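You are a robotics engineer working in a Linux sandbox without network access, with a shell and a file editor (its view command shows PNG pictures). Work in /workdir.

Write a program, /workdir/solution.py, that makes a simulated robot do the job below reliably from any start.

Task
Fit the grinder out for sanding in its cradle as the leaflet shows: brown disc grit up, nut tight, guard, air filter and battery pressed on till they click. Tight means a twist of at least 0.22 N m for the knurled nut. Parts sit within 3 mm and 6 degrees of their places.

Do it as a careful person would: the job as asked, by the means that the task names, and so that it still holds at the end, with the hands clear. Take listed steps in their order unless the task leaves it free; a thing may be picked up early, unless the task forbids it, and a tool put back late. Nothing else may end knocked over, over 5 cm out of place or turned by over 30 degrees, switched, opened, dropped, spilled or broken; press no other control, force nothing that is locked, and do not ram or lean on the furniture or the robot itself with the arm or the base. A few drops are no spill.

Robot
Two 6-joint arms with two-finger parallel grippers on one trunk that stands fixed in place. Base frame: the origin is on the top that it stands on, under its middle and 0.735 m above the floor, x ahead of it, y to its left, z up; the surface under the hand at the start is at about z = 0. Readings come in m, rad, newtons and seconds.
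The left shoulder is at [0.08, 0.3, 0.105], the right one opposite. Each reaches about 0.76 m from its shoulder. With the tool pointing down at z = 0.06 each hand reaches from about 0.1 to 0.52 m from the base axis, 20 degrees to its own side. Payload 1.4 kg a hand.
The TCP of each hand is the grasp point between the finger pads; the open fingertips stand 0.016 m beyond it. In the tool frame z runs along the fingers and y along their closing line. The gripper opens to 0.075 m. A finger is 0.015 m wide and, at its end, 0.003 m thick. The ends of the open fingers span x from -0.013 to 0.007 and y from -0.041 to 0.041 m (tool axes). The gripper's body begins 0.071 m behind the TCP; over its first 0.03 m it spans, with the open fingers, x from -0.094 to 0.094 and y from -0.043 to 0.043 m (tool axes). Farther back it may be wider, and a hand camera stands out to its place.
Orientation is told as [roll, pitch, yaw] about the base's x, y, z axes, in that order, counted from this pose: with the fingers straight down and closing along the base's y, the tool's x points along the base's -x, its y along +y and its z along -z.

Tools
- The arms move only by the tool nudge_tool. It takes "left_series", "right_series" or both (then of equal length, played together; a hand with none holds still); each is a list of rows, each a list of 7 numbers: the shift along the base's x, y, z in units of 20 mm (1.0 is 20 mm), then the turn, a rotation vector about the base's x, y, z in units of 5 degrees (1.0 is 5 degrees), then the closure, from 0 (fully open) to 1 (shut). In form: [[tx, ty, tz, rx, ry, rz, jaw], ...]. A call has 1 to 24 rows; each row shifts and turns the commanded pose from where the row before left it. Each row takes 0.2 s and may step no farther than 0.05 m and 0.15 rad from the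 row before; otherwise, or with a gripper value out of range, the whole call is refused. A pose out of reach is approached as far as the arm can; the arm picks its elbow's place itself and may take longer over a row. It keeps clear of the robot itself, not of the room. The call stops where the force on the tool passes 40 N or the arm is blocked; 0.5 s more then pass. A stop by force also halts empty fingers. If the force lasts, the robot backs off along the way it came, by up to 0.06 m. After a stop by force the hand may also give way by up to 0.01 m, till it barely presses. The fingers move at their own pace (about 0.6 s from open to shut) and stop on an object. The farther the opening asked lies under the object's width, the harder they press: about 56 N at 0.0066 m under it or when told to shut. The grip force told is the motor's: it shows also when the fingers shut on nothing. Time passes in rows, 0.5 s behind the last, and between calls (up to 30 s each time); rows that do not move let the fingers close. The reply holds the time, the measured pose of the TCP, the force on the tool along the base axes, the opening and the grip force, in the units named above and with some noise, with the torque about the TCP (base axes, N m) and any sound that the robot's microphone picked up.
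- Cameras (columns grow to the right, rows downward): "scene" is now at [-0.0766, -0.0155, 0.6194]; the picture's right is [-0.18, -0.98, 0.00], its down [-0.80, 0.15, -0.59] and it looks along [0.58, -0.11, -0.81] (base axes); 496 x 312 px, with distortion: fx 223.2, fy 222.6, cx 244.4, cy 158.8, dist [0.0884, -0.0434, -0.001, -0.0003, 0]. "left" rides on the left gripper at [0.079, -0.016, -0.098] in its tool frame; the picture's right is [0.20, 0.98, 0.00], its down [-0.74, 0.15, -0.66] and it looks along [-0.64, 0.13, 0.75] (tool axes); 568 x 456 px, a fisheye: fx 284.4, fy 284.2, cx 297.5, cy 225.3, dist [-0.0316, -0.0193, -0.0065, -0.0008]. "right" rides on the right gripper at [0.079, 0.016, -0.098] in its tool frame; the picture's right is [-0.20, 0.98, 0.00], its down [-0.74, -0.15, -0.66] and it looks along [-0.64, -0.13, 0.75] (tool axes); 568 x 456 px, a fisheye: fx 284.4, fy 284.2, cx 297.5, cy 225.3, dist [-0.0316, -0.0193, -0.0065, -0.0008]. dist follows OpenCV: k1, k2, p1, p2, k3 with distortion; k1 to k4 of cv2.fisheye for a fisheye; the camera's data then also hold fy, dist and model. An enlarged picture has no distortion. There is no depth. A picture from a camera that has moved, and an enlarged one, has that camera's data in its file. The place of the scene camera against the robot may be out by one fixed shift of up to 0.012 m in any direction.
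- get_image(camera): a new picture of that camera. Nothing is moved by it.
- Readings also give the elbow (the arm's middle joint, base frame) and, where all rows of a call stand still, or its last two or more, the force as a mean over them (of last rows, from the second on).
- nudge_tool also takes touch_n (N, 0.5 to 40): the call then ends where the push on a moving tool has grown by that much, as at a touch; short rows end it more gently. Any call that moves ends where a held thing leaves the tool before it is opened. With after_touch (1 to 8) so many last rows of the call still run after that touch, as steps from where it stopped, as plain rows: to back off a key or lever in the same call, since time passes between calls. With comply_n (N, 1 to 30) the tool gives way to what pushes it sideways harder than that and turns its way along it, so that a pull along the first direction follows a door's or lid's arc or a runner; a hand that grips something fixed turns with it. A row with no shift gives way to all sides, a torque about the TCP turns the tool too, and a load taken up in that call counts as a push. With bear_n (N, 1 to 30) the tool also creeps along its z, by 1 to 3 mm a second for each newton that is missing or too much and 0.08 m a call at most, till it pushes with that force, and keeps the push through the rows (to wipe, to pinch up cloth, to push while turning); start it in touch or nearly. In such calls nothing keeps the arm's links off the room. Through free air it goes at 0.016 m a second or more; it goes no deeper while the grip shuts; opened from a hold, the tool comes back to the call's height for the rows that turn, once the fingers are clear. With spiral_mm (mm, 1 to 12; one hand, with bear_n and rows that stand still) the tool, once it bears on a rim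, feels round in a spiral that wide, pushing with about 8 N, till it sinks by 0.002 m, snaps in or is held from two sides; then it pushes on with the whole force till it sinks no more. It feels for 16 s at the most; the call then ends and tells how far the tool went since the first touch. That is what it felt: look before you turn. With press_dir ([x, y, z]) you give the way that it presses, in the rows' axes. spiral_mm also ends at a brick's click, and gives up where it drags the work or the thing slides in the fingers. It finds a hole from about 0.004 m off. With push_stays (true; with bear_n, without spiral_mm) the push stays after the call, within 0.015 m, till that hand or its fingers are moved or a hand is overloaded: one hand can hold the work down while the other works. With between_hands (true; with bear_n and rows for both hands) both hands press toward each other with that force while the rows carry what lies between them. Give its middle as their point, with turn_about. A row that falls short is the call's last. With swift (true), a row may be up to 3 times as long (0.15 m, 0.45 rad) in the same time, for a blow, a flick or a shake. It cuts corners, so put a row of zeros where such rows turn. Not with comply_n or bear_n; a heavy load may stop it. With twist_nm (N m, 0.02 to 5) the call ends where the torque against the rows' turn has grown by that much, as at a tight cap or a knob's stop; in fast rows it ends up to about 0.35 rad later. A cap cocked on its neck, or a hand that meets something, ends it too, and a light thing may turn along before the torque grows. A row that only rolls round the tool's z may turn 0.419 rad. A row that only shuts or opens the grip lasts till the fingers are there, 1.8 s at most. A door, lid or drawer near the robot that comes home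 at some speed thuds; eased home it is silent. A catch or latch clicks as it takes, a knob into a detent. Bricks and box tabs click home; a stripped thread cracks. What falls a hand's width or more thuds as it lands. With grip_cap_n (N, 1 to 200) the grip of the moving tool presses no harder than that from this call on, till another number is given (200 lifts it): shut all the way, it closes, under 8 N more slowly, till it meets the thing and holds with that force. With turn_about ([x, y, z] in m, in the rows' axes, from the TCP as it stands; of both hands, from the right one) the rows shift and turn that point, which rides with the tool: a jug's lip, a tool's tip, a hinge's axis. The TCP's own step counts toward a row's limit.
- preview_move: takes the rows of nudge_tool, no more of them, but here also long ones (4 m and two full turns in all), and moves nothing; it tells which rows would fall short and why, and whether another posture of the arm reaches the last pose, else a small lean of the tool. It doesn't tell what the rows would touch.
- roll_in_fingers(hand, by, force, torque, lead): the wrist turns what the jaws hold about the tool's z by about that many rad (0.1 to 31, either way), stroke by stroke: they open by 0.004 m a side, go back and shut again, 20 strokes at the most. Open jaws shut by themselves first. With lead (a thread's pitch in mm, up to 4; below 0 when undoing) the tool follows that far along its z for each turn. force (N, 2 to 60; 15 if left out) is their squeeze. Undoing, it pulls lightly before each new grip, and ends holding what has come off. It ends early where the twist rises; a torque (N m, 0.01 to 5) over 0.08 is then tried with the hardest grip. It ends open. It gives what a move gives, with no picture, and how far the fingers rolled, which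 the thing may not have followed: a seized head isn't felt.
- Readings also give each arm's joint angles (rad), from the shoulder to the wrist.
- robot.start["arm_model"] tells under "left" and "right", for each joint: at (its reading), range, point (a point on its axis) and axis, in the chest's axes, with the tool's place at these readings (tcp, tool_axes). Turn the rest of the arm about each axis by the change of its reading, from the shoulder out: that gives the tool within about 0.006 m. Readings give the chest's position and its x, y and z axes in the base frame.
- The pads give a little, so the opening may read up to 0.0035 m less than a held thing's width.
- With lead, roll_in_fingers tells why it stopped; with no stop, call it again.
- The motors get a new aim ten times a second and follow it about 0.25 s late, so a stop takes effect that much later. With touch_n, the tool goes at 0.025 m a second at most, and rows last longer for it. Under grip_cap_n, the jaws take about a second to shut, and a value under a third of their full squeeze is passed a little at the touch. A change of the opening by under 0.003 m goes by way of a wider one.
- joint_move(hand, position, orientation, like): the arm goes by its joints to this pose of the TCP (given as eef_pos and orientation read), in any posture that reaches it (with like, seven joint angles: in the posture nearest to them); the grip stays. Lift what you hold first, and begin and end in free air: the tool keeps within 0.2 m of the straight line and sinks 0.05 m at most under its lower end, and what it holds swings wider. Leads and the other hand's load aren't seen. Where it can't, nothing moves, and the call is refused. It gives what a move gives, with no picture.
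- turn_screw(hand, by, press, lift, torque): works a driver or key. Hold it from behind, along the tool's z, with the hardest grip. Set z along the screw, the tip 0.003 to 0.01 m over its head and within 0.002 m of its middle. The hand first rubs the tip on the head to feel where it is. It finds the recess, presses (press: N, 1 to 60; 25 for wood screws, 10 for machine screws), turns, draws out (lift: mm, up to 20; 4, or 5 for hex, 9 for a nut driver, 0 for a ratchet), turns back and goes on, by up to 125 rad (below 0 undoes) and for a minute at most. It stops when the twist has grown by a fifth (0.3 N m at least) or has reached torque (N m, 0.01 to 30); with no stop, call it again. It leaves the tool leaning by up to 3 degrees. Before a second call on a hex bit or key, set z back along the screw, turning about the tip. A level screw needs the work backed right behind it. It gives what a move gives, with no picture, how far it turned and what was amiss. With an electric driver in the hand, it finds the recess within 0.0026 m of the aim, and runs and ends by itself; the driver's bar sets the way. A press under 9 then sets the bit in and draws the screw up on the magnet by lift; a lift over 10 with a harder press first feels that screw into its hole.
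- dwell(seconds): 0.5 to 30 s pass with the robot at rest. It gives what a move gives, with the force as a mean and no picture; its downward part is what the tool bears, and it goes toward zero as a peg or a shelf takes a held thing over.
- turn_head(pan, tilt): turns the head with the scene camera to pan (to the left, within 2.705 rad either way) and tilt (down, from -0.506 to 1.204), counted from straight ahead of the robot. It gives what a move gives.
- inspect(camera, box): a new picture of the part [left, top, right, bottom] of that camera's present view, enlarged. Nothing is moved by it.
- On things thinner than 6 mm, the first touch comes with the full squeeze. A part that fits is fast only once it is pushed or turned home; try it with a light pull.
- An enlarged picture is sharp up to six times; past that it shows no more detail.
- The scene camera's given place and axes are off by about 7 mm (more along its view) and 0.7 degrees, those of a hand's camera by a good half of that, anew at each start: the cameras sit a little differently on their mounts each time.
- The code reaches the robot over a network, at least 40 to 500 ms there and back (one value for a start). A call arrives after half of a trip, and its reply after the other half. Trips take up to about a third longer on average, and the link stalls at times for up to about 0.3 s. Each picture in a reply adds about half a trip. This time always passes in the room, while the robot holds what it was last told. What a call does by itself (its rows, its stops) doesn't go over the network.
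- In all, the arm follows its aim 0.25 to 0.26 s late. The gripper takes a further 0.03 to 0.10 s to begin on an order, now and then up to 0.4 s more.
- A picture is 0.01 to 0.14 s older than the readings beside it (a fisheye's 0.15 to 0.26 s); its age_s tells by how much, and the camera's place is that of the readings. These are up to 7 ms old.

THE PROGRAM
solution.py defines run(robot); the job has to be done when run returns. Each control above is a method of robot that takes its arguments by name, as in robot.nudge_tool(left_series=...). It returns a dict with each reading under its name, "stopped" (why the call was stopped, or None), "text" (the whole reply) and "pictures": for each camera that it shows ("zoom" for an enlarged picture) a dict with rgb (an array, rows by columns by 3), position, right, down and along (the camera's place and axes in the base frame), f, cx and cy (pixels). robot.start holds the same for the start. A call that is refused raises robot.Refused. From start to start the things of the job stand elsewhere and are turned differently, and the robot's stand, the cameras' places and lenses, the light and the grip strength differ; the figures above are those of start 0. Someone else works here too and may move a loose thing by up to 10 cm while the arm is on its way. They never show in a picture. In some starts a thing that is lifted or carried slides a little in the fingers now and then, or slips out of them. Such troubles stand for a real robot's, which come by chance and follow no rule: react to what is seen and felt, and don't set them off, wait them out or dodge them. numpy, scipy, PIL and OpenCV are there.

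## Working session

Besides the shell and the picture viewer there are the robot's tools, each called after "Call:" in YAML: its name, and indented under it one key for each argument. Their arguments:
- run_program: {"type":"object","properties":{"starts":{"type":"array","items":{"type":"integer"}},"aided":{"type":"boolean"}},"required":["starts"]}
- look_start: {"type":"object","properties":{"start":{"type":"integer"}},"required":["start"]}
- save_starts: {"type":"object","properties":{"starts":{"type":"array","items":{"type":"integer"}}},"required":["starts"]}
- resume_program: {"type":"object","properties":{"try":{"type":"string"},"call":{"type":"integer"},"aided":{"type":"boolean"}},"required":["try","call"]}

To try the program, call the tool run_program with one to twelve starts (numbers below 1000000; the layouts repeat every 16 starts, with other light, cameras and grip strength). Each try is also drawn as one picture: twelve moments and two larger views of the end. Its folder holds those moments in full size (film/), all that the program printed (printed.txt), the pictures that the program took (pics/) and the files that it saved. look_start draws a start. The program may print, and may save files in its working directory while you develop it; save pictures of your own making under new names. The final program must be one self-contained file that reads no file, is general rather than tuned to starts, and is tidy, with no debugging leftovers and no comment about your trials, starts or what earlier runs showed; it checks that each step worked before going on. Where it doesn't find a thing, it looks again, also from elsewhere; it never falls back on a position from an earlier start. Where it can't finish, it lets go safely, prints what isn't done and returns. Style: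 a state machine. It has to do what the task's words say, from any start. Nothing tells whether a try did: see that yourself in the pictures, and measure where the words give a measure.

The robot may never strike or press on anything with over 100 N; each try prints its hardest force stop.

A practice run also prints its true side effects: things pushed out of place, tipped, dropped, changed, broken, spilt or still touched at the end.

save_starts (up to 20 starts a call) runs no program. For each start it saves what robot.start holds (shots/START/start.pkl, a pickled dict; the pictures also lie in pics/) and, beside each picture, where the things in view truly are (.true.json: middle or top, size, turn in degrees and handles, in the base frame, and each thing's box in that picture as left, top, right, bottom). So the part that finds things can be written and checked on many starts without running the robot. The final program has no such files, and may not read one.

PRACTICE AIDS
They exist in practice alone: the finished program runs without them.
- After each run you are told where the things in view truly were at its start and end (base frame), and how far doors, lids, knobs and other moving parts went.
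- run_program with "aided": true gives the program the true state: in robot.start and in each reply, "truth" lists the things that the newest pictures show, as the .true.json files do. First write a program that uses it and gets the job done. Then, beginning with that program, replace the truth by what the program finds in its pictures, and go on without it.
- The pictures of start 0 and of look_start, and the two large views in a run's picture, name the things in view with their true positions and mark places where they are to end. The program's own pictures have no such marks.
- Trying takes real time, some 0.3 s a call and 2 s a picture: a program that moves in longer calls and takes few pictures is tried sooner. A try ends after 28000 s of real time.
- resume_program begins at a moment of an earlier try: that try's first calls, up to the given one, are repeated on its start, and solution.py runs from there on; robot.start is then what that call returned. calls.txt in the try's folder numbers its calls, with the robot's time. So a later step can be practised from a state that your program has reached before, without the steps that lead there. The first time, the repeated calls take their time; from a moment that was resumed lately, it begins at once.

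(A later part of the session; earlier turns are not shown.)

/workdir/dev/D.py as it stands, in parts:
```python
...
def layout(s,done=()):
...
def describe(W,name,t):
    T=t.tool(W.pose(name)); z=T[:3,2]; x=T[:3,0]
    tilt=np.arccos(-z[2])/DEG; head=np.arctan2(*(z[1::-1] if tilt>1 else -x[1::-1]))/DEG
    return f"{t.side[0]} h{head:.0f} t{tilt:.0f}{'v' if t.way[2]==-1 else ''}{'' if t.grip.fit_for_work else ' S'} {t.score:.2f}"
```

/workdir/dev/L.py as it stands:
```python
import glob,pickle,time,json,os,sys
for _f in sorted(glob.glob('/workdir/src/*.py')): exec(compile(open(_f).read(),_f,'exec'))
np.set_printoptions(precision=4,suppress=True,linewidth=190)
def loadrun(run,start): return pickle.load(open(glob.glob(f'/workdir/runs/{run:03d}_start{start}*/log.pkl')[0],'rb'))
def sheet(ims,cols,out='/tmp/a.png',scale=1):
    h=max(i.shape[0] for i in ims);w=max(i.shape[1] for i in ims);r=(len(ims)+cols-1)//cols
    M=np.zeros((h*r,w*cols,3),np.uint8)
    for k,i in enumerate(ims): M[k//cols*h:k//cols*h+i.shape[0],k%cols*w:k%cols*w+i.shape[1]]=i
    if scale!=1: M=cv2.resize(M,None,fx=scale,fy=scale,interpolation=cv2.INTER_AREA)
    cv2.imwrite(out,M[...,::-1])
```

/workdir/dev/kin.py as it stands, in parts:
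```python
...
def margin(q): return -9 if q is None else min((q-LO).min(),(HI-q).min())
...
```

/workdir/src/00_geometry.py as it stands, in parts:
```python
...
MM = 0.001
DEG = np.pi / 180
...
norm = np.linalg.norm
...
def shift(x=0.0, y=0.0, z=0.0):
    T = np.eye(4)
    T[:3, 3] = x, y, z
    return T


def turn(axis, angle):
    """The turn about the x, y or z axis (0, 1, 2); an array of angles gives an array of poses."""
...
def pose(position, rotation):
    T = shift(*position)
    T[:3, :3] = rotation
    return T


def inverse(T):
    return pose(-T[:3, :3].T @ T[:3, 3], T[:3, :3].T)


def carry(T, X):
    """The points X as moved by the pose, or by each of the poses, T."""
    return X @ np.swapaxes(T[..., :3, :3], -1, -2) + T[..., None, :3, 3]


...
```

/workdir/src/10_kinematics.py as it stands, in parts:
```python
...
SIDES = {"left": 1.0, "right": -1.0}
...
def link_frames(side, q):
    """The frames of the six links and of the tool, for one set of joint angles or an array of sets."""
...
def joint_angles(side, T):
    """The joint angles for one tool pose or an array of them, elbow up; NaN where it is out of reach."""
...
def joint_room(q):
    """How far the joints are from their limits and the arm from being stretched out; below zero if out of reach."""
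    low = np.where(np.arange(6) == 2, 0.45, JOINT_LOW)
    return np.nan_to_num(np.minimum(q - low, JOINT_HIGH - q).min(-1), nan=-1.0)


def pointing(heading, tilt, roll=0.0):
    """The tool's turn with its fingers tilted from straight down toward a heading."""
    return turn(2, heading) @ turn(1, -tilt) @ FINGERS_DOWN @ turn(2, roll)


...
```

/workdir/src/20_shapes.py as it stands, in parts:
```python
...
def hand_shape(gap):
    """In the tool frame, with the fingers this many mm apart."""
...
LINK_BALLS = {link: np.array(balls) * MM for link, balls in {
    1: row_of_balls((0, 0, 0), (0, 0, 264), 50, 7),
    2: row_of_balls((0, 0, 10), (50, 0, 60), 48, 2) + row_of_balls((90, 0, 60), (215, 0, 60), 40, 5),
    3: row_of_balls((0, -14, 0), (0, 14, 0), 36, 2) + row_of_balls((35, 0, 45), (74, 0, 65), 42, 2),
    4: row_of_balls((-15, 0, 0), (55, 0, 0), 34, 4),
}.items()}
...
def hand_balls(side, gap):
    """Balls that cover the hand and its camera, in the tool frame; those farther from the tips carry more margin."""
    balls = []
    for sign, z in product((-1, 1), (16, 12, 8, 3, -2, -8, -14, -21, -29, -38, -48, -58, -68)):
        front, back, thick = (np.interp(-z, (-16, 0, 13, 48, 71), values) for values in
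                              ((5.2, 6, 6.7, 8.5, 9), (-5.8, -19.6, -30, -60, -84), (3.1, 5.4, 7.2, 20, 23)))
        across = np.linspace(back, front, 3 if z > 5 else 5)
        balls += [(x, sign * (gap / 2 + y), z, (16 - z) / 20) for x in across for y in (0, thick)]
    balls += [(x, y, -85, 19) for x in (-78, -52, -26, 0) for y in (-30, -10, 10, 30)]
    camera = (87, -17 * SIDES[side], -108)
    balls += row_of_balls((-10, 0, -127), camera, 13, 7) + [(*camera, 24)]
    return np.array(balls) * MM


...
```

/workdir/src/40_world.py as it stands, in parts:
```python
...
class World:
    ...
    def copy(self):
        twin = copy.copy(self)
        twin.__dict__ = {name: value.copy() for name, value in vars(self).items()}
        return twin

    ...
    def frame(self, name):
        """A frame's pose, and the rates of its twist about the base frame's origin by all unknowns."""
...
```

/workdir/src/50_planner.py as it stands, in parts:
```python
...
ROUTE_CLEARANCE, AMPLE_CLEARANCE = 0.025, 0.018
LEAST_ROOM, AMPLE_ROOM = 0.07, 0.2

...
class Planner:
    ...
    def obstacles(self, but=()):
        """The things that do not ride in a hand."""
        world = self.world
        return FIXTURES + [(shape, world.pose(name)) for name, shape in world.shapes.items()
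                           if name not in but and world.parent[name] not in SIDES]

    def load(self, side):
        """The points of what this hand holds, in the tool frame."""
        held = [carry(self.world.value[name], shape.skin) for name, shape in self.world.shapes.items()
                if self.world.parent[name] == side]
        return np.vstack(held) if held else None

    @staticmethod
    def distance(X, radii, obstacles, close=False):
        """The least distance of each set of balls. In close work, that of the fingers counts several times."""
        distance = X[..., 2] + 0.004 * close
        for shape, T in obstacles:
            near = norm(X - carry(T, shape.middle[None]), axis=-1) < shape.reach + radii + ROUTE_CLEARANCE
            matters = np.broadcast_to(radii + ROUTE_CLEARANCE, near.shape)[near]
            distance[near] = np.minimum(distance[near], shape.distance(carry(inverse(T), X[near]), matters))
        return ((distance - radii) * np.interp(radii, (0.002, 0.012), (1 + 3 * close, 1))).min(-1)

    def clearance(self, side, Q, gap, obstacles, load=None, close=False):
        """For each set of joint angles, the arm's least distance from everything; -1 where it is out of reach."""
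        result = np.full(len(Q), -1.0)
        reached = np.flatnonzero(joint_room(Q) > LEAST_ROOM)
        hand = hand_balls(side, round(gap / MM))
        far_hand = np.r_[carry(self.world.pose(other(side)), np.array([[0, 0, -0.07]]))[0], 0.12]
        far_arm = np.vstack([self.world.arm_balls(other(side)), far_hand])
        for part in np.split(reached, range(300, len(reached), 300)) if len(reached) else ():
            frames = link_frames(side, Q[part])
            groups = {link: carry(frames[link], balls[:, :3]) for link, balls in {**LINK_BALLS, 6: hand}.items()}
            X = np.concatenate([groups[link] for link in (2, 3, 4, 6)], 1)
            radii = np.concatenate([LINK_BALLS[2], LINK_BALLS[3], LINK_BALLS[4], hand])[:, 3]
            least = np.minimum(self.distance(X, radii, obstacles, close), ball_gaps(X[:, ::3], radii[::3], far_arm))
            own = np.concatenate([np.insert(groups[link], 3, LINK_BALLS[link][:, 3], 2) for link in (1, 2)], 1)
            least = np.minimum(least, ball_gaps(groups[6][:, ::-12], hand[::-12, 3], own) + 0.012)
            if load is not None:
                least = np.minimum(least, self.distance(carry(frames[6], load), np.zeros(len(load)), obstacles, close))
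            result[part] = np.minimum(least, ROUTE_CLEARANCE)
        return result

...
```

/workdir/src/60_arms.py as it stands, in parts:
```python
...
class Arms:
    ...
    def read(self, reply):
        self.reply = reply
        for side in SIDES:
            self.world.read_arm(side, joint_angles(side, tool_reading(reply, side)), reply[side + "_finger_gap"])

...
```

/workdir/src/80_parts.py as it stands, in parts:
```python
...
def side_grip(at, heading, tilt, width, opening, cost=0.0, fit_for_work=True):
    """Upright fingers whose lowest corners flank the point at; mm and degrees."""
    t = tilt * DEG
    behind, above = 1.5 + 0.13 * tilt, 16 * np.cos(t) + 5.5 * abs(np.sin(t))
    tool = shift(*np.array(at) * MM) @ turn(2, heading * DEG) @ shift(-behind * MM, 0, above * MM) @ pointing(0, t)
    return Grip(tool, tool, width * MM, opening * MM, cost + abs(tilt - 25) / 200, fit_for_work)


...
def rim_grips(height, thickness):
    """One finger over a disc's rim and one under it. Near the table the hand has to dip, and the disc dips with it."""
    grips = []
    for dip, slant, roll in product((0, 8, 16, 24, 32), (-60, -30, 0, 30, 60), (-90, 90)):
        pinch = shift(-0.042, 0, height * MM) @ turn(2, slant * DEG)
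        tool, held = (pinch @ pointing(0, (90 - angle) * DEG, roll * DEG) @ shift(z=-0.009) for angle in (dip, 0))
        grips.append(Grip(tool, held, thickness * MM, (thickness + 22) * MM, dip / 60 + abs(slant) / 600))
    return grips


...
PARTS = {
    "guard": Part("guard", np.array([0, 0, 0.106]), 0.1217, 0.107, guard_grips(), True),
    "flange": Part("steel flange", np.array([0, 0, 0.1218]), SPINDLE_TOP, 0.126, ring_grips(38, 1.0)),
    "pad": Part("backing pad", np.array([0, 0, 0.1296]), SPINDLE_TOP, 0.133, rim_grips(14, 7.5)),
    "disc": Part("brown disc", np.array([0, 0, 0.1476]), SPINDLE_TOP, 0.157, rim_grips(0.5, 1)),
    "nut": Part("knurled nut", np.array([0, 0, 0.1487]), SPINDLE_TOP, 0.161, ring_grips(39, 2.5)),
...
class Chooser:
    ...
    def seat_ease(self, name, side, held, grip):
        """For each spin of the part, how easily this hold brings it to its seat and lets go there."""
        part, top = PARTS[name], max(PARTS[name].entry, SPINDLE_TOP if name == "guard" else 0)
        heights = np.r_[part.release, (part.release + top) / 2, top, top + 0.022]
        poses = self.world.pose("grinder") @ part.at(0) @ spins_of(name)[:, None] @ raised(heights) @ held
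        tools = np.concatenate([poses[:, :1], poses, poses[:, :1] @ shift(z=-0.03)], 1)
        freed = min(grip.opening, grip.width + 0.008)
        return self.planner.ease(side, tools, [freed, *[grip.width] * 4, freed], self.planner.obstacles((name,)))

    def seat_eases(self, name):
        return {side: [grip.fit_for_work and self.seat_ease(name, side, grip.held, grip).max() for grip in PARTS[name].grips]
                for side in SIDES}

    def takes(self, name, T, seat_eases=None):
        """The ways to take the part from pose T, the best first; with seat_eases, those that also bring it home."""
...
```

View /tmp/a.png

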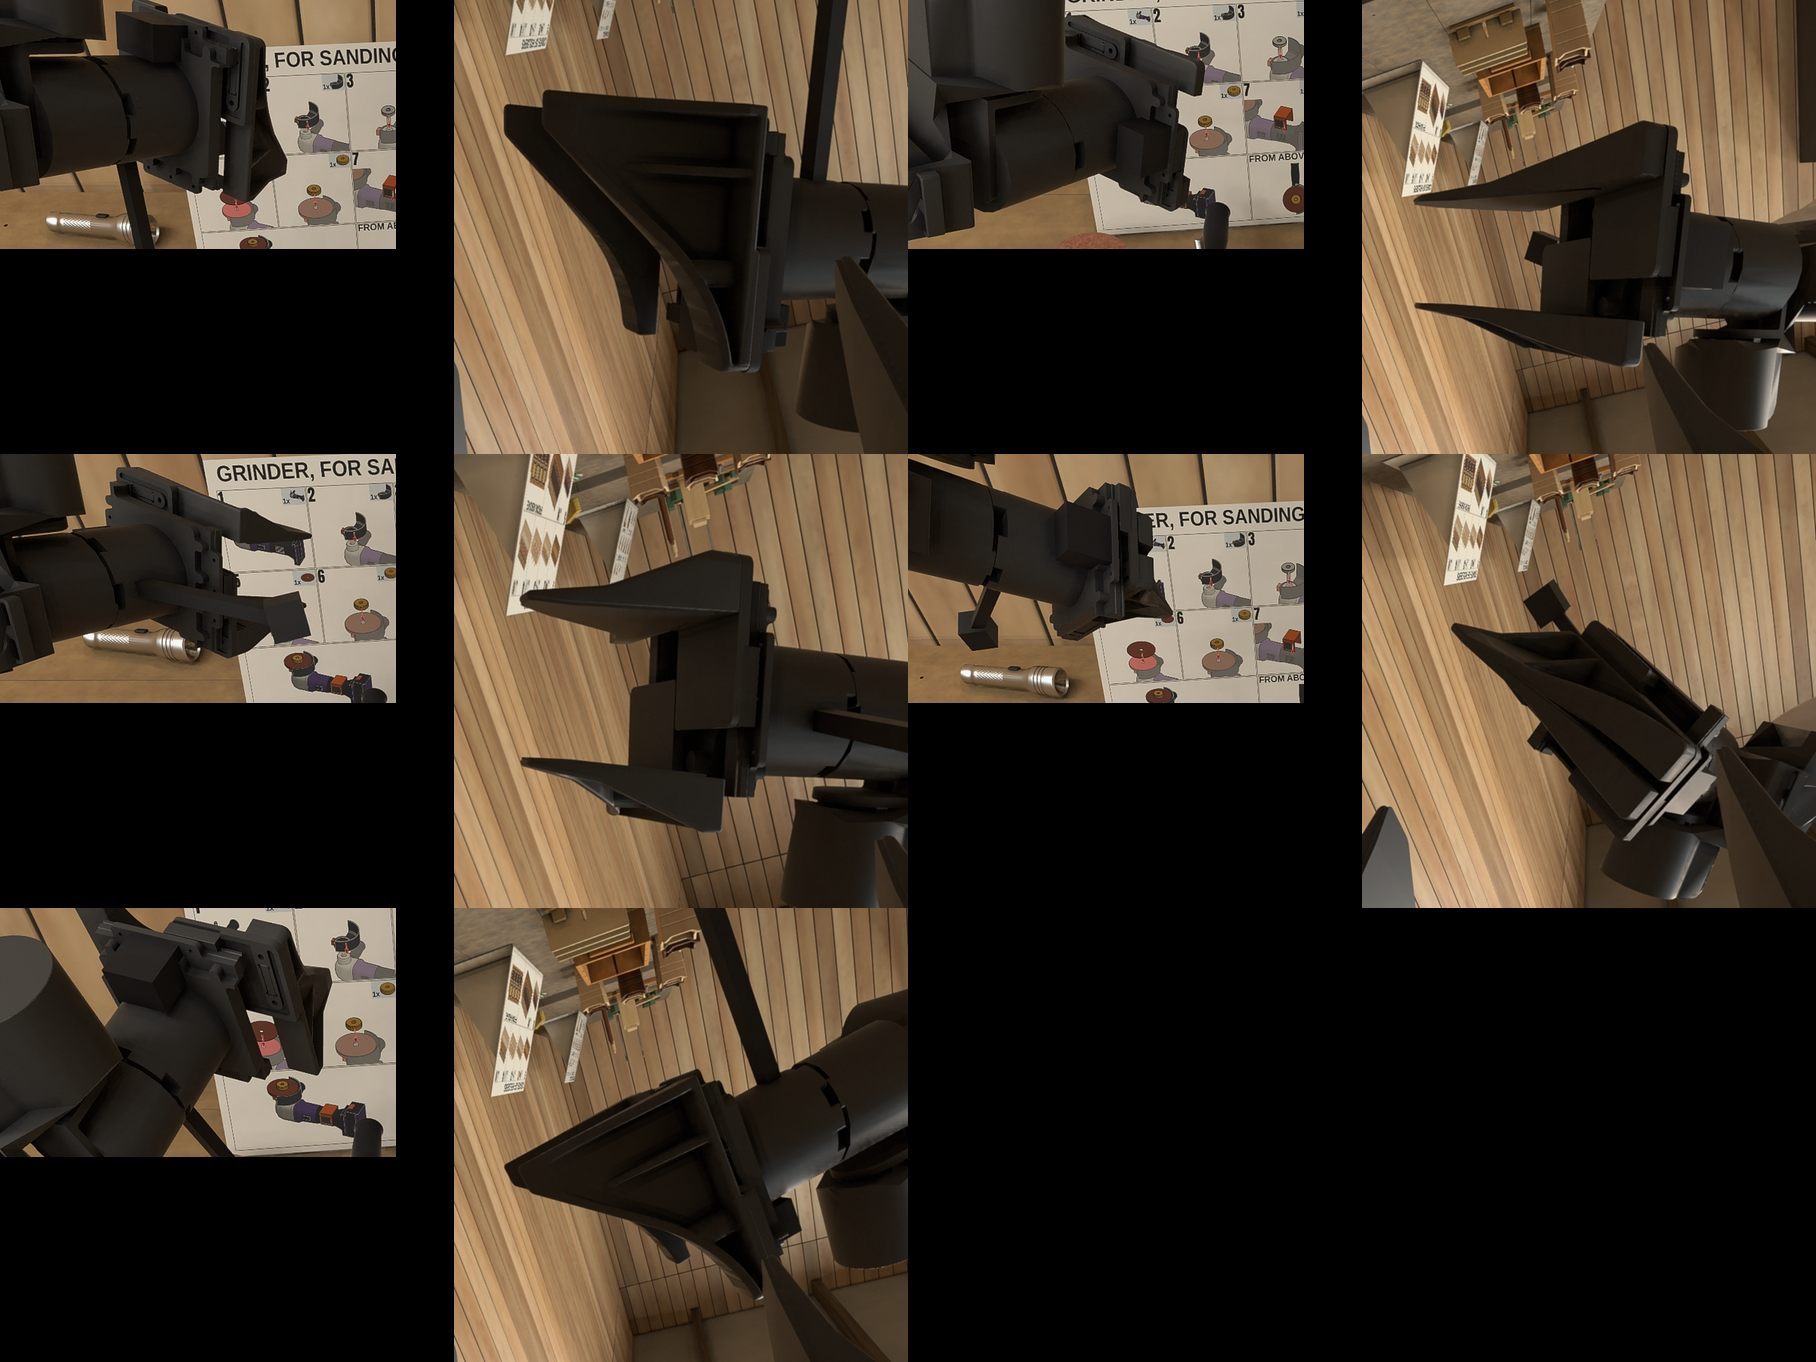

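```bash
cd /workdir; cat > /tmp/b.py <<'E'
exec(open('/workdir/dev/D.py').read())
hb=hand_balls
def hand_balls(side,gap):
    b=hb(side,gap).copy(); b[b[:,3]<0.005,3]=0; return b
def true_clear(P,side,tools,gap,obs):
    Q=joint_angles(side,tools); room=joint_room(Q).min(1); c=np.where(room>0.05,1.,-1.)
    hand=hand_balls(side,round(gap/MM))
    for k in range(Q.shape[1]):
        r=np.flatnonzero(c>-0.004)
        if not len(r): break
        fr=link_frames(side,Q[r,k]); X=np.concatenate([carry(fr[l],b[:,:3]) for l,b in ((2,LINK_BALLS[2]),(3,LINK_BALLS[3]),(4,LINK_BALLS[4]),(6,hand))],1); rad=np.concatenate([LINK_BALLS[2],LINK_BALLS[3],LINK_BALLS[4],hand])[:,3]
        d=X[...,2]+np.where(rad==0,0.02,0)
        for shape,T in obs:
            near=norm(X-carry(T,shape.middle[None]),axis=-1)<shape.reach+rad+.025
            d[near]=np.minimum(d[near],shape.distance(carry(inverse(T),X[near]),np.broadcast_to(rad+.025,near.shape)[near]))
        c[r]=np.minimum(c[r],(d-rad).min(1))
    return c,room
for s,name in [(1,'flange'),(3,'flange'),(7,'flange'),(9,'flange'),(14,'flange'),(8,'nut'),(10,'nut'),(0,'nut')][int(sys.argv[1])::2]:
    W=layout(s+16); P=Planner(W)
    for n,p in PARTS.items():
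        if n==name: break
        W.value[n]=W.pose('grinder')@shift(*p.seat)
    T=shift(*W.pose(name)[:3,3]); obs=P.obstacles((name,)); print('layout',s,name,T[:2,3])
    for label,gap,opts in (('grip46',.046,[(h,t,0,0) for h in range(0,360,8) for t in range(-30,50,6)]),('short5',.046,[(h,t,0,5) for h in range(0,360,8) for t in range(14,50,6)]),('short10',.042,[(h,t,0,10) for h in range(0,360,8) for t in range(14,50,6)]),('hook',0,[(h,t,r,0) for h in range(0,360,12) for t in range(0,56,9) for r in range(-180,180,30)])):
        best=[]
        for side in SIDES:
            if label=='hook': G=[shift(z=(4 if name=='flange' else 10)*MM)@pointing(h*DEG,t*DEG,r*DEG)@shift(z=-.016-.004*np.sin(t*DEG)*0) for h,t,r,_ in opts]
            else: G=[turn(2,h*DEG)@side_grip((-sh,0,1.5),0,t,38,46).tool for h,t,r,sh in opts]
            tools=np.array([[T@g@shift(z=-b) for b in (0,.02,.05)] for g in G])
            c,room=true_clear(P,side,tools,gap,obs)
            best+=[(round(c[k]*1000,1),side[0],opts[k],round(room[k],2)) for k in np.argsort(-c)[:2]]
        print('  ',label,*[tuple(map(str,b)) for b in sorted(best,reverse=True)[:3]])
E
export OMP_NUM_THREADS=1; python3 /tmp/b.py 0 > /tmp/o1 & python3 /tmp/b.py 1 > /tmp/o2; wait; cat /tmp/o1 /tmp/o2 | tr -d "'"
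```

```text
layout 1 flange [0.276 0.173]
   grip46 (5.6, l, (232, -30, 0, 0), 0.42) (5.4, l, (232, -24, 0, 0), 0.44) (3.1, r, (64, 42, 0, 0), 1.25)
   short5 (5.0, r, (56, 44, 0, 5), 1.19) (4.2, r, (48, 44, 0, 5), 1.23) (4.2, l, (48, 44, 0, 5), 0.06)
   short10 (7.5, r, (56, 38, 0, 10), 1.16) (7.4, r, (56, 44, 0, 10), 1.16) (4.2, l, (40, 44, 0, 10), 0.19)
   hook (21.5, l, (24, 27, 120, 0), 0.63) (21.0, l, (24, 27, 150, 0), 0.62) (13.4, r, (24, 54, 60, 0), 0.31)
layout 7 flange [0.346 0.186]
   grip46 (1.5, l, (0, 0, 0, 0), 0.4) (1.3, l, (8, 0, 0, 0), 0.4) (-5.1, r, (72, 24, 0, 0), 0.18)
   short5 (-1.1, l, (344, 14, 0, 5), 0.68) (-1.8, l, (352, 20, 0, 5), 0.79) (-4.4, r, (32, 44, 0, 5), 0.96)
   short10 (-2.0, l, (240, 20, 0, 10), 0.18) (-2.5, l, (344, 20, 0, 10), 0.8) (-3.1, r, (32, 44, 0, 10), 0.98)
   hook (6.4, l, (276, 9, -60, 0), 0.47) (4.7, l, (348, 9, 0, 0), 0.57) (-2.4, r, (36, 27, -30, 0), 0.28)
layout 14 flange [0.327 0.106]
   grip46 (2.7, r, (64, 12, 0, 0), 0.3) (2.7, l, (64, 12, 0, 0), 0.3) (2.1, r, (72, 12, 0, 0), 0.29)
   short5 (1.4, l, (256, 14, 0, 5), 0.49) (1.4, l, (232, 14, 0, 5), 0.37) (0.1, r, (64, 14, 0, 5), 0.4)
   short10 (1.4, l, (248, 14, 0, 10), 0.45) (1.4, l, (232, 14, 0, 10), 0.37) (-1.0, r, (56, 14, 0, 10), 0.43)
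   hook (10.0, r, (348, 45, -120, 0), 0.29) (8.3, l, (312, 54, 90, 0), 0.05) (8.1, r, (348, 36, -120, 0), 0.25)
layout 10 nut [0.453 0.198]
   grip46 (4.8, l, (72, -30, 0, 0), 0.12) (2.9, l, (80, -24, 0, 0), 0.29) (-13.4, r, (88, 48, 0, 0), 0.27)
   short5 (-6.0, l, (264, 44, 0, 5), 0.22) (-6.8, l, (88, 20, 0, 5), 0.13) (-13.8, r, (88, 44, 0, 5), 0.06)
   short10 (-3.6, l, (264, 44, 0, 10), 0.2) (-5.2, l, (264, 38, 0, 10), 0.25) (-13.6, r, (88, 44, 0, 10), 0.15)
   hook (9.7, l, (252, 27, -180, 0), 0.12) (7.7, l, (276, 45, -60, 0), 0.41) (-9.8, r, (96, 54, 120, 0), 0.24)
layout 3 flange [0.451 0.125]
   grip46 (2.9, l, (88, 0, 0, 0), 0.2) (2.3, l, (80, 0, 0, 0), 0.27) (-9.7, r, (88, 42, 0, 0), 0.6)
   short5 (2.1, l, (248, 38, 0, 5), 0.08) (-3.5, l, (248, 32, 0, 5), 0.14) (-9.6, r, (88, 32, 0, 5), 0.23)
   short10 (1.7, l, (248, 38, 0, 10), 0.07) (1.6, l, (248, 32, 0, 10), 0.13) (-10.2, r, (104, 44, 0, 10), 0.28)
   hook (9.9, l, (216, 9, 150, 0), 0.06) (9.8, l, (288, 18, -60, 0), 0.47) (-9.7, r, (96, 45, 0, 0), 0.56)
layout 9 flange [0.44 0.08]
   grip46 (-6.3, r, (288, -24, 0, 0), 0.19) (-6.4, r, (296, -30, 0, 0), 0.09) (-6.8, l, (272, 6, 0, 0), 0.24)
   short5 (-8.3, l, (248, 44, 0, 5), 0.14) (-9.5, r, (112, 44, 0, 5), 0.26) (-11.1, l, (320, 14, 0, 5), 0.54)
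   short10 (-8.3, r, (112, 44, 0, 10), 0.26) (-9.8, l, (248, 44, 0, 10), 0.13) (-10.9, r, (104, 44, 0, 10), 0.54)
   hook (1.3, r, (108, 45, -180, 0), 0.25) (1.3, r, (108, 36, -180, 0), 0.23) (-3.3, l, (264, 36, -90, 0), 0.43)
layout 8 nut [0.486 0.088]
   grip46 (7.0, l, (88, -30, 0, 0), 0.3) (4.8, r, (280, -30, 0, 0), 0.08) (3.2, l, (96, -30, 0, 0), 0.13)
   short5 (-5.4, l, (256, 44, 0, 5), 0.16) (-7.1, l, (48, 14, 0, 5), 0.14) (-7.6, r, (96, 44, 0, 5), 0.41)
   short10 (-4.2, r, (96, 44, 0, 10), 0.43) (-4.2, l, (264, 44, 0, 10), 0.39) (-4.3, l, (256, 44, 0, 10), 0.14)
   hook (8.4, r, (84, 36, 150, 0), 0.28) (8.4, l, (276, 36, -150, 0), 0.62) (7.6, l, (288, 54, -60, 0), 0.69)
layout 0 nut [0.416 0.071]
   grip46 (6.7, l, (248, 30, 0, 0), 0.31) (6.5, l, (240, 30, 0, 0), 0.19) (-3.9, r, (160, -24, 0, 0), 0.26)
   short5 (6.6, l, (240, 26, 0, 5), 0.2) (5.1, l, (256, 32, 0, 5), 0.43) (-4.1, r, (24, 20, 0, 5), 0.49)
   short10 (6.6, l, (248, 26, 0, 10), 0.3) (6.0, l, (256, 26, 0, 10), 0.4) (-4.4, r, (32, 14, 0, 10), 0.28)
   hook (16.2, l, (264, 9, -90, 0), 0.22) (14.4, l, (300, 18, -30, 0), 0.59) (10.3, r, (348, 45, -60, 0), 0.51)
```

```bash
cd /workdir; python3 - <<'E'
s=open('src/20_shapes.py').read()
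s=s.replace('''"""Balls that cover the hand and its camera, in the tool frame; those farther from the tips carry more margin."""''','''"""Points on the fingers and balls that cover the rest of the hand and its camera, in the tool frame."""''')
s=s.replace("(16, 12, 8, 3, -2, -8, -14, -21, -29, -38, -48, -58, -68)","(16, 11, 5, -3, -13, -25, -37, -48, -60, -70)").replace("across = np.linspace(back, front, 3 if z > 5 else 5)","across = np.linspace(back, front, 2 if z > 5 else 3)").replace("z, (16 - z) / 20) for x","z, 0) for x")
open('src/20_shapes.py','w').write(s)
s=open('src/50_planner.py').read()
s=s.replace('''        distance = X[..., 2] + 0.004 * close
''','''        fine = close & (radii == 0)
        distance = X[..., 2] + 0.01 * fine
''').replace("return ((distance - radii) * np.interp(radii, (0.002, 0.012), (1 + 3 * close, 1))).min(-1)","return ((distance - radii) * np.where(fine, FINGER_WEIGHT, 1)).min(-1)")
s=s.replace('''            if load is not None:
''','''            if close:
                least = np.minimum(least, FINGER_WEIGHT * self.edge_distance(frames[6], gap, obstacles, least > 0))
            if load is not None:
''')
s=s.replace('''    def clearance(self''','''    @staticmethod
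    def edge_distance(tools, gap, obstacles, wanted):
        """The hand's distance from the things' edges, which may be thin enough to pass between its points."""
        distance, tools = np.ones(len(tools)), tools[wanted]
        edges = np.vstack([carry(T, shape.P) for shape, T in obstacles])
        edges = edges[norm(edges[:, None] - tools[::20, :3, 3], axis=2).min(1, initial=1) < 0.14]
        X = (edges - tools[:, None, :3, 3]) @ tools[:, :3, :3]
        distance[wanted] = hand_shape(round(gap / MM)).distance(X, AMPLE_CLEARANCE / FINGER_WEIGHT).min(1, initial=1)
        return distance

    def clearance(self''').replace("LEAST_ROOM, AMPLE_ROOM","FINGER_WEIGHT = 2.5\nLEAST_ROOM, AMPLE_ROOM").replace("X[:, ::3], radii[::3], far_arm","X[:, ::2], radii[::2], far_arm").replace("groups[6][:, ::-12], hand[::-12, 3]","groups[6][:, ::-7], hand[::-7, 3]")
open('src/50_planner.py','w').write(s)
s=open('src/80_parts.py').read()
s=s.replace("product((0, 8, 16, 24, 32), (-60, -30, 0, 30, 60), (-90, 90))","product((0, 8, 16, 24, 32, 40), range(-80, 81, 20), (-90, 90))").replace("0.157, rim","0.158, rim").replace("freed = min(grip.opening, grip.width + 0.008)","freed = min(grip.opening, grip.width + 0.005)")
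open('src/80_parts.py','w').write(s)
E
cat > /tmp/b.py <<'E'
exec(open('/workdir/dev/D.py').read())
keys=list(product((0, 8, 16, 24, 32, 40), range(-80, 81, 20), (-90, 90)))
name=sys.argv[1]
for s in (14,0,2,11,10):
    W=layout(s+16); P=Planner(W); C=Chooser(W,P); t0=time.time()
    for n,p in PARTS.items():
        if n==name: break
        W.value[n]=W.pose('grinder')@shift(*p.seat)
    se=C.seat_eases(name); print('layout',s,name)
    for side in SIDES: print('  seat',side,{k[1:]:round(float(e),2) for k,e in zip(keys[:18],se[side]) if e>0})
    ts=C.takes(name,W.pose(name)); G=PARTS[name].grips; best={}
    for t in ts:
        i=[g is t.grip for g in G].index(True); k=keys[i]; e=(t.score+t.grip.cost-0.1)/1.1
        if se[t.side][i]>0: best.setdefault((t.side[0],k[0]),[]).append((round(float(e),2),k[1:],describe(W,name,t).split()[1],round(float(se[t.side][i]),2)))
    for k in sorted(best): print('  ',k,sorted(best[k],reverse=True)[:3])
    print(time.time()-t0)
E
export OMP_NUM_THREADS=1; python3 /tmp/b.py pad > /tmp/o1 & python3 /tmp/b.py disc > /tmp/o2; wait; cat /tmp/o1 /tmp/o2 | tr -d "'"
```

```text
layout 14 pad
  seat left {(-80, -90): 1.0, (-80, 90): 1.0, (-60, -90): 1.0, (-60, 90): 1.0, (-40, -90): 1.0, (-40, 90): 1.0, (-20, -90): 1.0, (-20, 90): 1.0, (0, -90): 1.0, (0, 90): 1.0, (20, -90): 1.0, (20, 90): 1.0, (40, -90): 1.0, (40, 90): 1.0, (60, -90): 1.0, (60, 90): 1.0, (80, -90): 1.0, (80, 90): 1.0}
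  seat right {(20, -90): 0.39, (40, -90): 0.57, (60, -90): 0.84, (80, -90): 0.89}
   (l, 16) [(0.15, (-60, -90), h-75, 1.0), (0.11, (80, 90), h-25, 1.0), (0.06, (-20, 90), h-35, 1.0)]
   (l, 24) [(0.5, (-40, 90), h-40, 1.0), (0.48, (-40, -90), h-70, 1.0), (0.43, (-60, 90), h-45, 1.0)]
   (l, 32) [(0.7, (40, -90), h-95, 1.0), (0.7, (40, -90), h-65, 1.0), (0.7, (40, -90), h-50, 1.0)]
   (l, 40) [(0.42, (40, -90), h-95, 1.0), (0.42, (40, -90), h-80, 1.0), (0.42, (40, -90), h-65, 1.0)]
   (r, 16) [(0.06, (20, -90), h50, 0.39)]
   (r, 24) [(0.68, (40, -90), h55, 0.57), (0.62, (60, -90), h60, 0.84), (0.57, (20, -90), h50, 0.39)]
   (r, 32) [(0.66, (40, -90), h55, 0.57), (0.35, (60, -90), h60, 0.84), (0.3, (20, -90), h50, 0.39)]
   (r, 40) [(0.42, (40, -90), h55, 0.57), (0.42, (20, -90), h50, 0.39), (0.2, (60, -90), h60, 0.84)]
14.660766124725342
layout 0 pad
  seat left {(-80, -90): 1.0, (-80, 90): 0.83, (-60, -90): 0.9, (-60, 90): 0.78, (-40, -90): 1.0, (-40, 90): 0.67, (-20, -90): 1.0, (-20, 90): 0.51, (0, -90): 1.0, (0, 90): 0.77, (20, -90): 0.97, (20, 90): 0.87, (40, -90): 1.0, (40, 90): 0.85, (60, -90): 1.0, (60, 90): 0.93, (80, -90): 1.0, (80, 90): 1.0}
  seat right {(0, -90): 0.0, (0, 90): 0.0, (40, -90): 0.23, (60, -90): 0.63, (80, -90): 0.78}
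   (l, 24) [(0.47, (20, -90), h-55, 0.97), (0.39, (40, -90), h-50, 1.0), (0.27, (60, -90), h-60, 1.0)]
   (l, 32) [(0.7, (40, -90), h-65, 1.0), (0.7, (40, -90), h-50, 1.0), (0.7, (20, -90), h-85, 0.97)]
   (l, 40) [(0.42, (40, -90), h-95, 1.0), (0.42, (40, -90), h-80, 1.0), (0.42, (40, -90), h-65, 1.0)]
   (r, 8) [(0.4, (0, -90), h60, 0.0), (0.26, (80, -90), h65, 0.78), (0.12, (0, 90), h45, 0.0)]
   (r, 16) [(0.53, (0, 90), h45, 0.0), (0.35, (80, -90), h65, 0.78), (0.31, (0, -90), h60, 0.0)]
   (r, 24) [(0.95, (0, 90), h45, 0.0), (0.16, (80, -90), h65, 0.78), (0.07, (0, -90), h60, 0.0)]
   (r, 32) [(0.7, (0, 90), h45, 0.0)]
   (r, 40) [(0.42, (0, 90), h45, 0.0), (0.09, (60, -90), h60, 0.63)]
13.700806379318237
layout 2 pad
  seat left {(-80, -90): 0.41, (-60, -90): 0.57, (-40, -90): 0.78, (-20, -90): 0.7, (0, -90): 0.53, (0, 90): 0.12, (20, -90): 0.49, (20, 90): 0.02, (40, -90): 0.91, (60, -90): 0.87, (60, 90): 0.64, (80, -90): 0.91, (80, 90): 0.7}
  seat right {(0, -90): 0.0, (0, 90): 0.0, (60, -90): 0.11, (80, -90): 0.51}
   (l, 24) [(0.27, (60, -90), h-60, 0.87), (0.19, (80, -90), h-55, 0.91), (0.16, (80, -90), h-25, 0.91)]
   (l, 32) [(0.48, (40, -90), h-65, 0.91), (0.41, (60, -90), h-45, 0.87), (0.39, (60, -90), h-60, 0.87)]
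   (l, 40) [(0.42, (40, -90), h-65, 0.91), (0.42, (40, -90), h-50, 0.91), (0.42, (40, -90), h-5, 0.91)]
   (r, 16) [(0.46, (0, 90), h45, 0.0)]
   (r, 24) [(0.65, (0, 90), h45, 0.0)]
   (r, 32) [(0.54, (0, 90), h45, 0.0)]
   (r, 40) [(0.33, (0, 90), h45, 0.0)]
12.211247682571411
layout 11 pad
  seat left {(-80, -90): 0.41, (-60, -90): 0.18, (-20, -90): 0.05, (0, -90): 0.39, (20, -90): 0.61, (40, -90): 0.47, (40, 90): 0.05, (60, -90): 0.65, (80, -90): 0.86, (80, 90): 0.36}
  seat right {(0, -90): 0.0, (0, 90): 0.0, (60, -90): 0.04, (80, -90): 0.06}
   (l, 16) [(0.03, (60, -90), h-45, 0.65)]
   (l, 24) [(0.53, (60, -90), h-45, 0.65), (0.21, (80, -90), h-40, 0.86), (0.19, (80, -90), h-55, 0.86)]
   (l, 32) [(0.47, (40, -90), h-50, 0.47), (0.41, (60, -90), h-45, 0.65), (0.18, (60, -90), h-60, 0.65)]
   (l, 40) [(0.42, (40, -90), h-50, 0.47), (0.42, (40, -90), h-5, 0.47), (0.37, (20, -90), h-55, 0.61)]
   (r, 0) [(0.14, (0, 90), h60, 0.0)]
   (r, 8) [(0.01, (0, 90), h60, 0.0)]
   (r, 16) [(0.06, (0, 90), h45, 0.0)]
11.100347995758057
layout 10 pad
  seat left {(-40, -90): 0.09, (-20, -90): 0.07, (40, -90): 0.33, (60, -90): 0.68, (80, -90): 0.47}
  seat right {(0, -90): 0.0, (0, 90): 0.0, (80, -90): 0.06}
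   (l, 16) [(0.04, (60, -90), h-30, 0.68)]
   (l, 24) [(0.44, (60, -90), h-30, 0.68), (0.22, (40, -90), h-35, 0.33), (0.21, (80, -90), h-40, 0.47)]
   (l, 32) [(0.64, (40, -90), h-35, 0.33), (0.35, (60, -90), h-45, 0.68), (0.35, (60, -90), h-30, 0.68)]
   (l, 40) [(0.42, (40, -90), h-5, 0.33), (0.42, (40, -90), h-35, 0.33), (0.42, (40, -90), h-20, 0.33)]
   (r, 0) [(0.19, (0, 90), h60, 0.0)]
   (r, 8) [(0.01, (0, 90), h60, 0.0)]
10.319485902786255
layout 14 disc
  seat left {(-80, 90): 0.01, (-60, 90): 0.29, (-40, -90): 0.29, (-40, 90): 0.29, (-20, -90): 0.36, (-20, 90): 0.41, (0, -90): 0.45, (0, 90): 0.45, (20, -90): 0.41, (20, 90): 0.36, (40, -90): 0.29, (40, 90): 0.29, (60, -90): 0.29, (80, -90): 0.01}
  seat right {(20, -90): 0.39, (40, -90): 0.29, (60, -90): 0.29, (80, -90): 0.0}
   (l, 8) [(0.2, (80, -90), h-85, 0.01), (0.18, (60, -90), h-90, 0.29), (0.05, (0, 90), h15, 0.45)]
   (l, 16) [(0.46, (60, -90), h-90, 0.29), (0.38, (80, -90), h-85, 0.01), (0.12, (-40, 90), h5, 0.29)]
   (l, 24) [(0.39, (60, -90), h-90, 0.29), (0.08, (80, -90), h-85, 0.01)]
   (l, 32) [(0.27, (60, -90), h-75, 0.29), (0.27, (40, -90), h-80, 0.29), (0.27, (40, -90), h-65, 0.29)]
   (l, 40) [(0.53, (20, 90), h5, 0.36), (0.53, (20, 90), h-40, 0.36), (0.53, (20, 90), h-25, 0.36)]
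   (r, 32) [(0.27, (20, -90), h-10, 0.39), (0.08, (40, -90), h-5, 0.29), (0.03, (60, -90), h-0, 0.29)]
   (r, 40) [(0.53, (20, -90), h5, 0.39), (0.53, (20, -90), h-10, 0.39), (0.43, (40, -90), h-5, 0.29)]
14.151593208312988
layout 0 disc
  seat left {(-60, 90): 0.29, (-40, -90): 0.29, (-40, 90): 0.29, (-20, -90): 0.36, (-20, 90): 0.41, (0, -90): 0.45, (0, 90): 0.45, (20, -90): 0.41, (20, 90): 0.33, (40, -90): 0.29, (40, 90): 0.29, (60, -90): 0.29, (80, -90): 0.01}
  seat right {(40, -90): 0.23, (60, -90): 0.29, (80, -90): 0.0}
   (l, 8) [(0.05, (0, 90), h15, 0.45)]
   (l, 16) [(0.38, (80, -90), h-85, 0.01), (0.11, (-40, 90), h5, 0.29), (0.06, (-20, 90), h10, 0.41)]
   (l, 24) [(0.08, (80, -90), h-85, 0.01)]
   (l, 32) [(0.27, (60, -90), h-75, 0.29), (0.27, (40, -90), h-80, 0.29), (0.27, (40, -90), h-65, 0.29)]
   (l, 40) [(0.53, (20, 90), h5, 0.33), (0.53, (20, 90), h-40, 0.33), (0.53, (20, 90), h-25, 0.33)]
   (r, 40) [(0.42, (40, -90), h10, 0.23), (0.01, (60, -90), h15, 0.29)]
13.839149236679077
layout 2 disc
  seat left {(-40, -90): 0.29, (-20, -90): 0.29, (0, -90): 0.45, (0, 90): 0.22, (20, -90): 0.41, (20, 90): 0.12, (40, -90): 0.29, (40, 90): 0.05, (60, -90): 0.28, (80, -90): 0.01}
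  seat right {(60, -90): 0.09, (80, -90): 0.0}
   (l, 32) [(0.27, (60, -90), h-75, 0.28), (0.27, (40, -90), h-65, 0.29), (0.27, (20, -90), h-10, 0.41)]
   (l, 40) [(0.53, (20, 90), h5, 0.12), (0.53, (20, 90), h-25, 0.12), (0.53, (20, 90), h-10, 0.12)]
11.714262008666992
layout 11 disc
  seat left {(-40, -90): 0.03, (-20, -90): 0.05, (0, -90): 0.39, (20, -90): 0.41, (40, -90): 0.29, (40, 90): 0.15, (60, -90): 0.29, (80, -90): 0.01}
  seat right {(60, -90): 0.04, (80, -90): 0.0}
   (l, 32) [(0.27, (40, -90), h-65, 0.29), (0.27, (20, -90), h-10, 0.41), (0.27, (0, -90), h-15, 0.39)]
   (l, 40) [(0.53, (20, -90), h5, 0.41), (0.53, (20, -90), h-55, 0.41), (0.53, (20, -90), h-10, 0.41)]
11.221116304397583
layout 10 disc
  seat left {(-40, -90): 0.09, (-20, -90): 0.17, (0, -90): 0.03, (40, -90): 0.29, (60, -90): 0.29}
  seat right {}
   (l, 32) [(0.27, (0, -90), h-15, 0.03), (0.27, (-20, -90), h-20, 0.17), (0.27, (-40, -90), h-25, 0.09)]
   (l, 40) [(0.53, (0, -90), h0, 0.03), (0.53, (0, -90), h-60, 0.03), (0.53, (0, -90), h-30, 0.03)]
10.187988519668579
```

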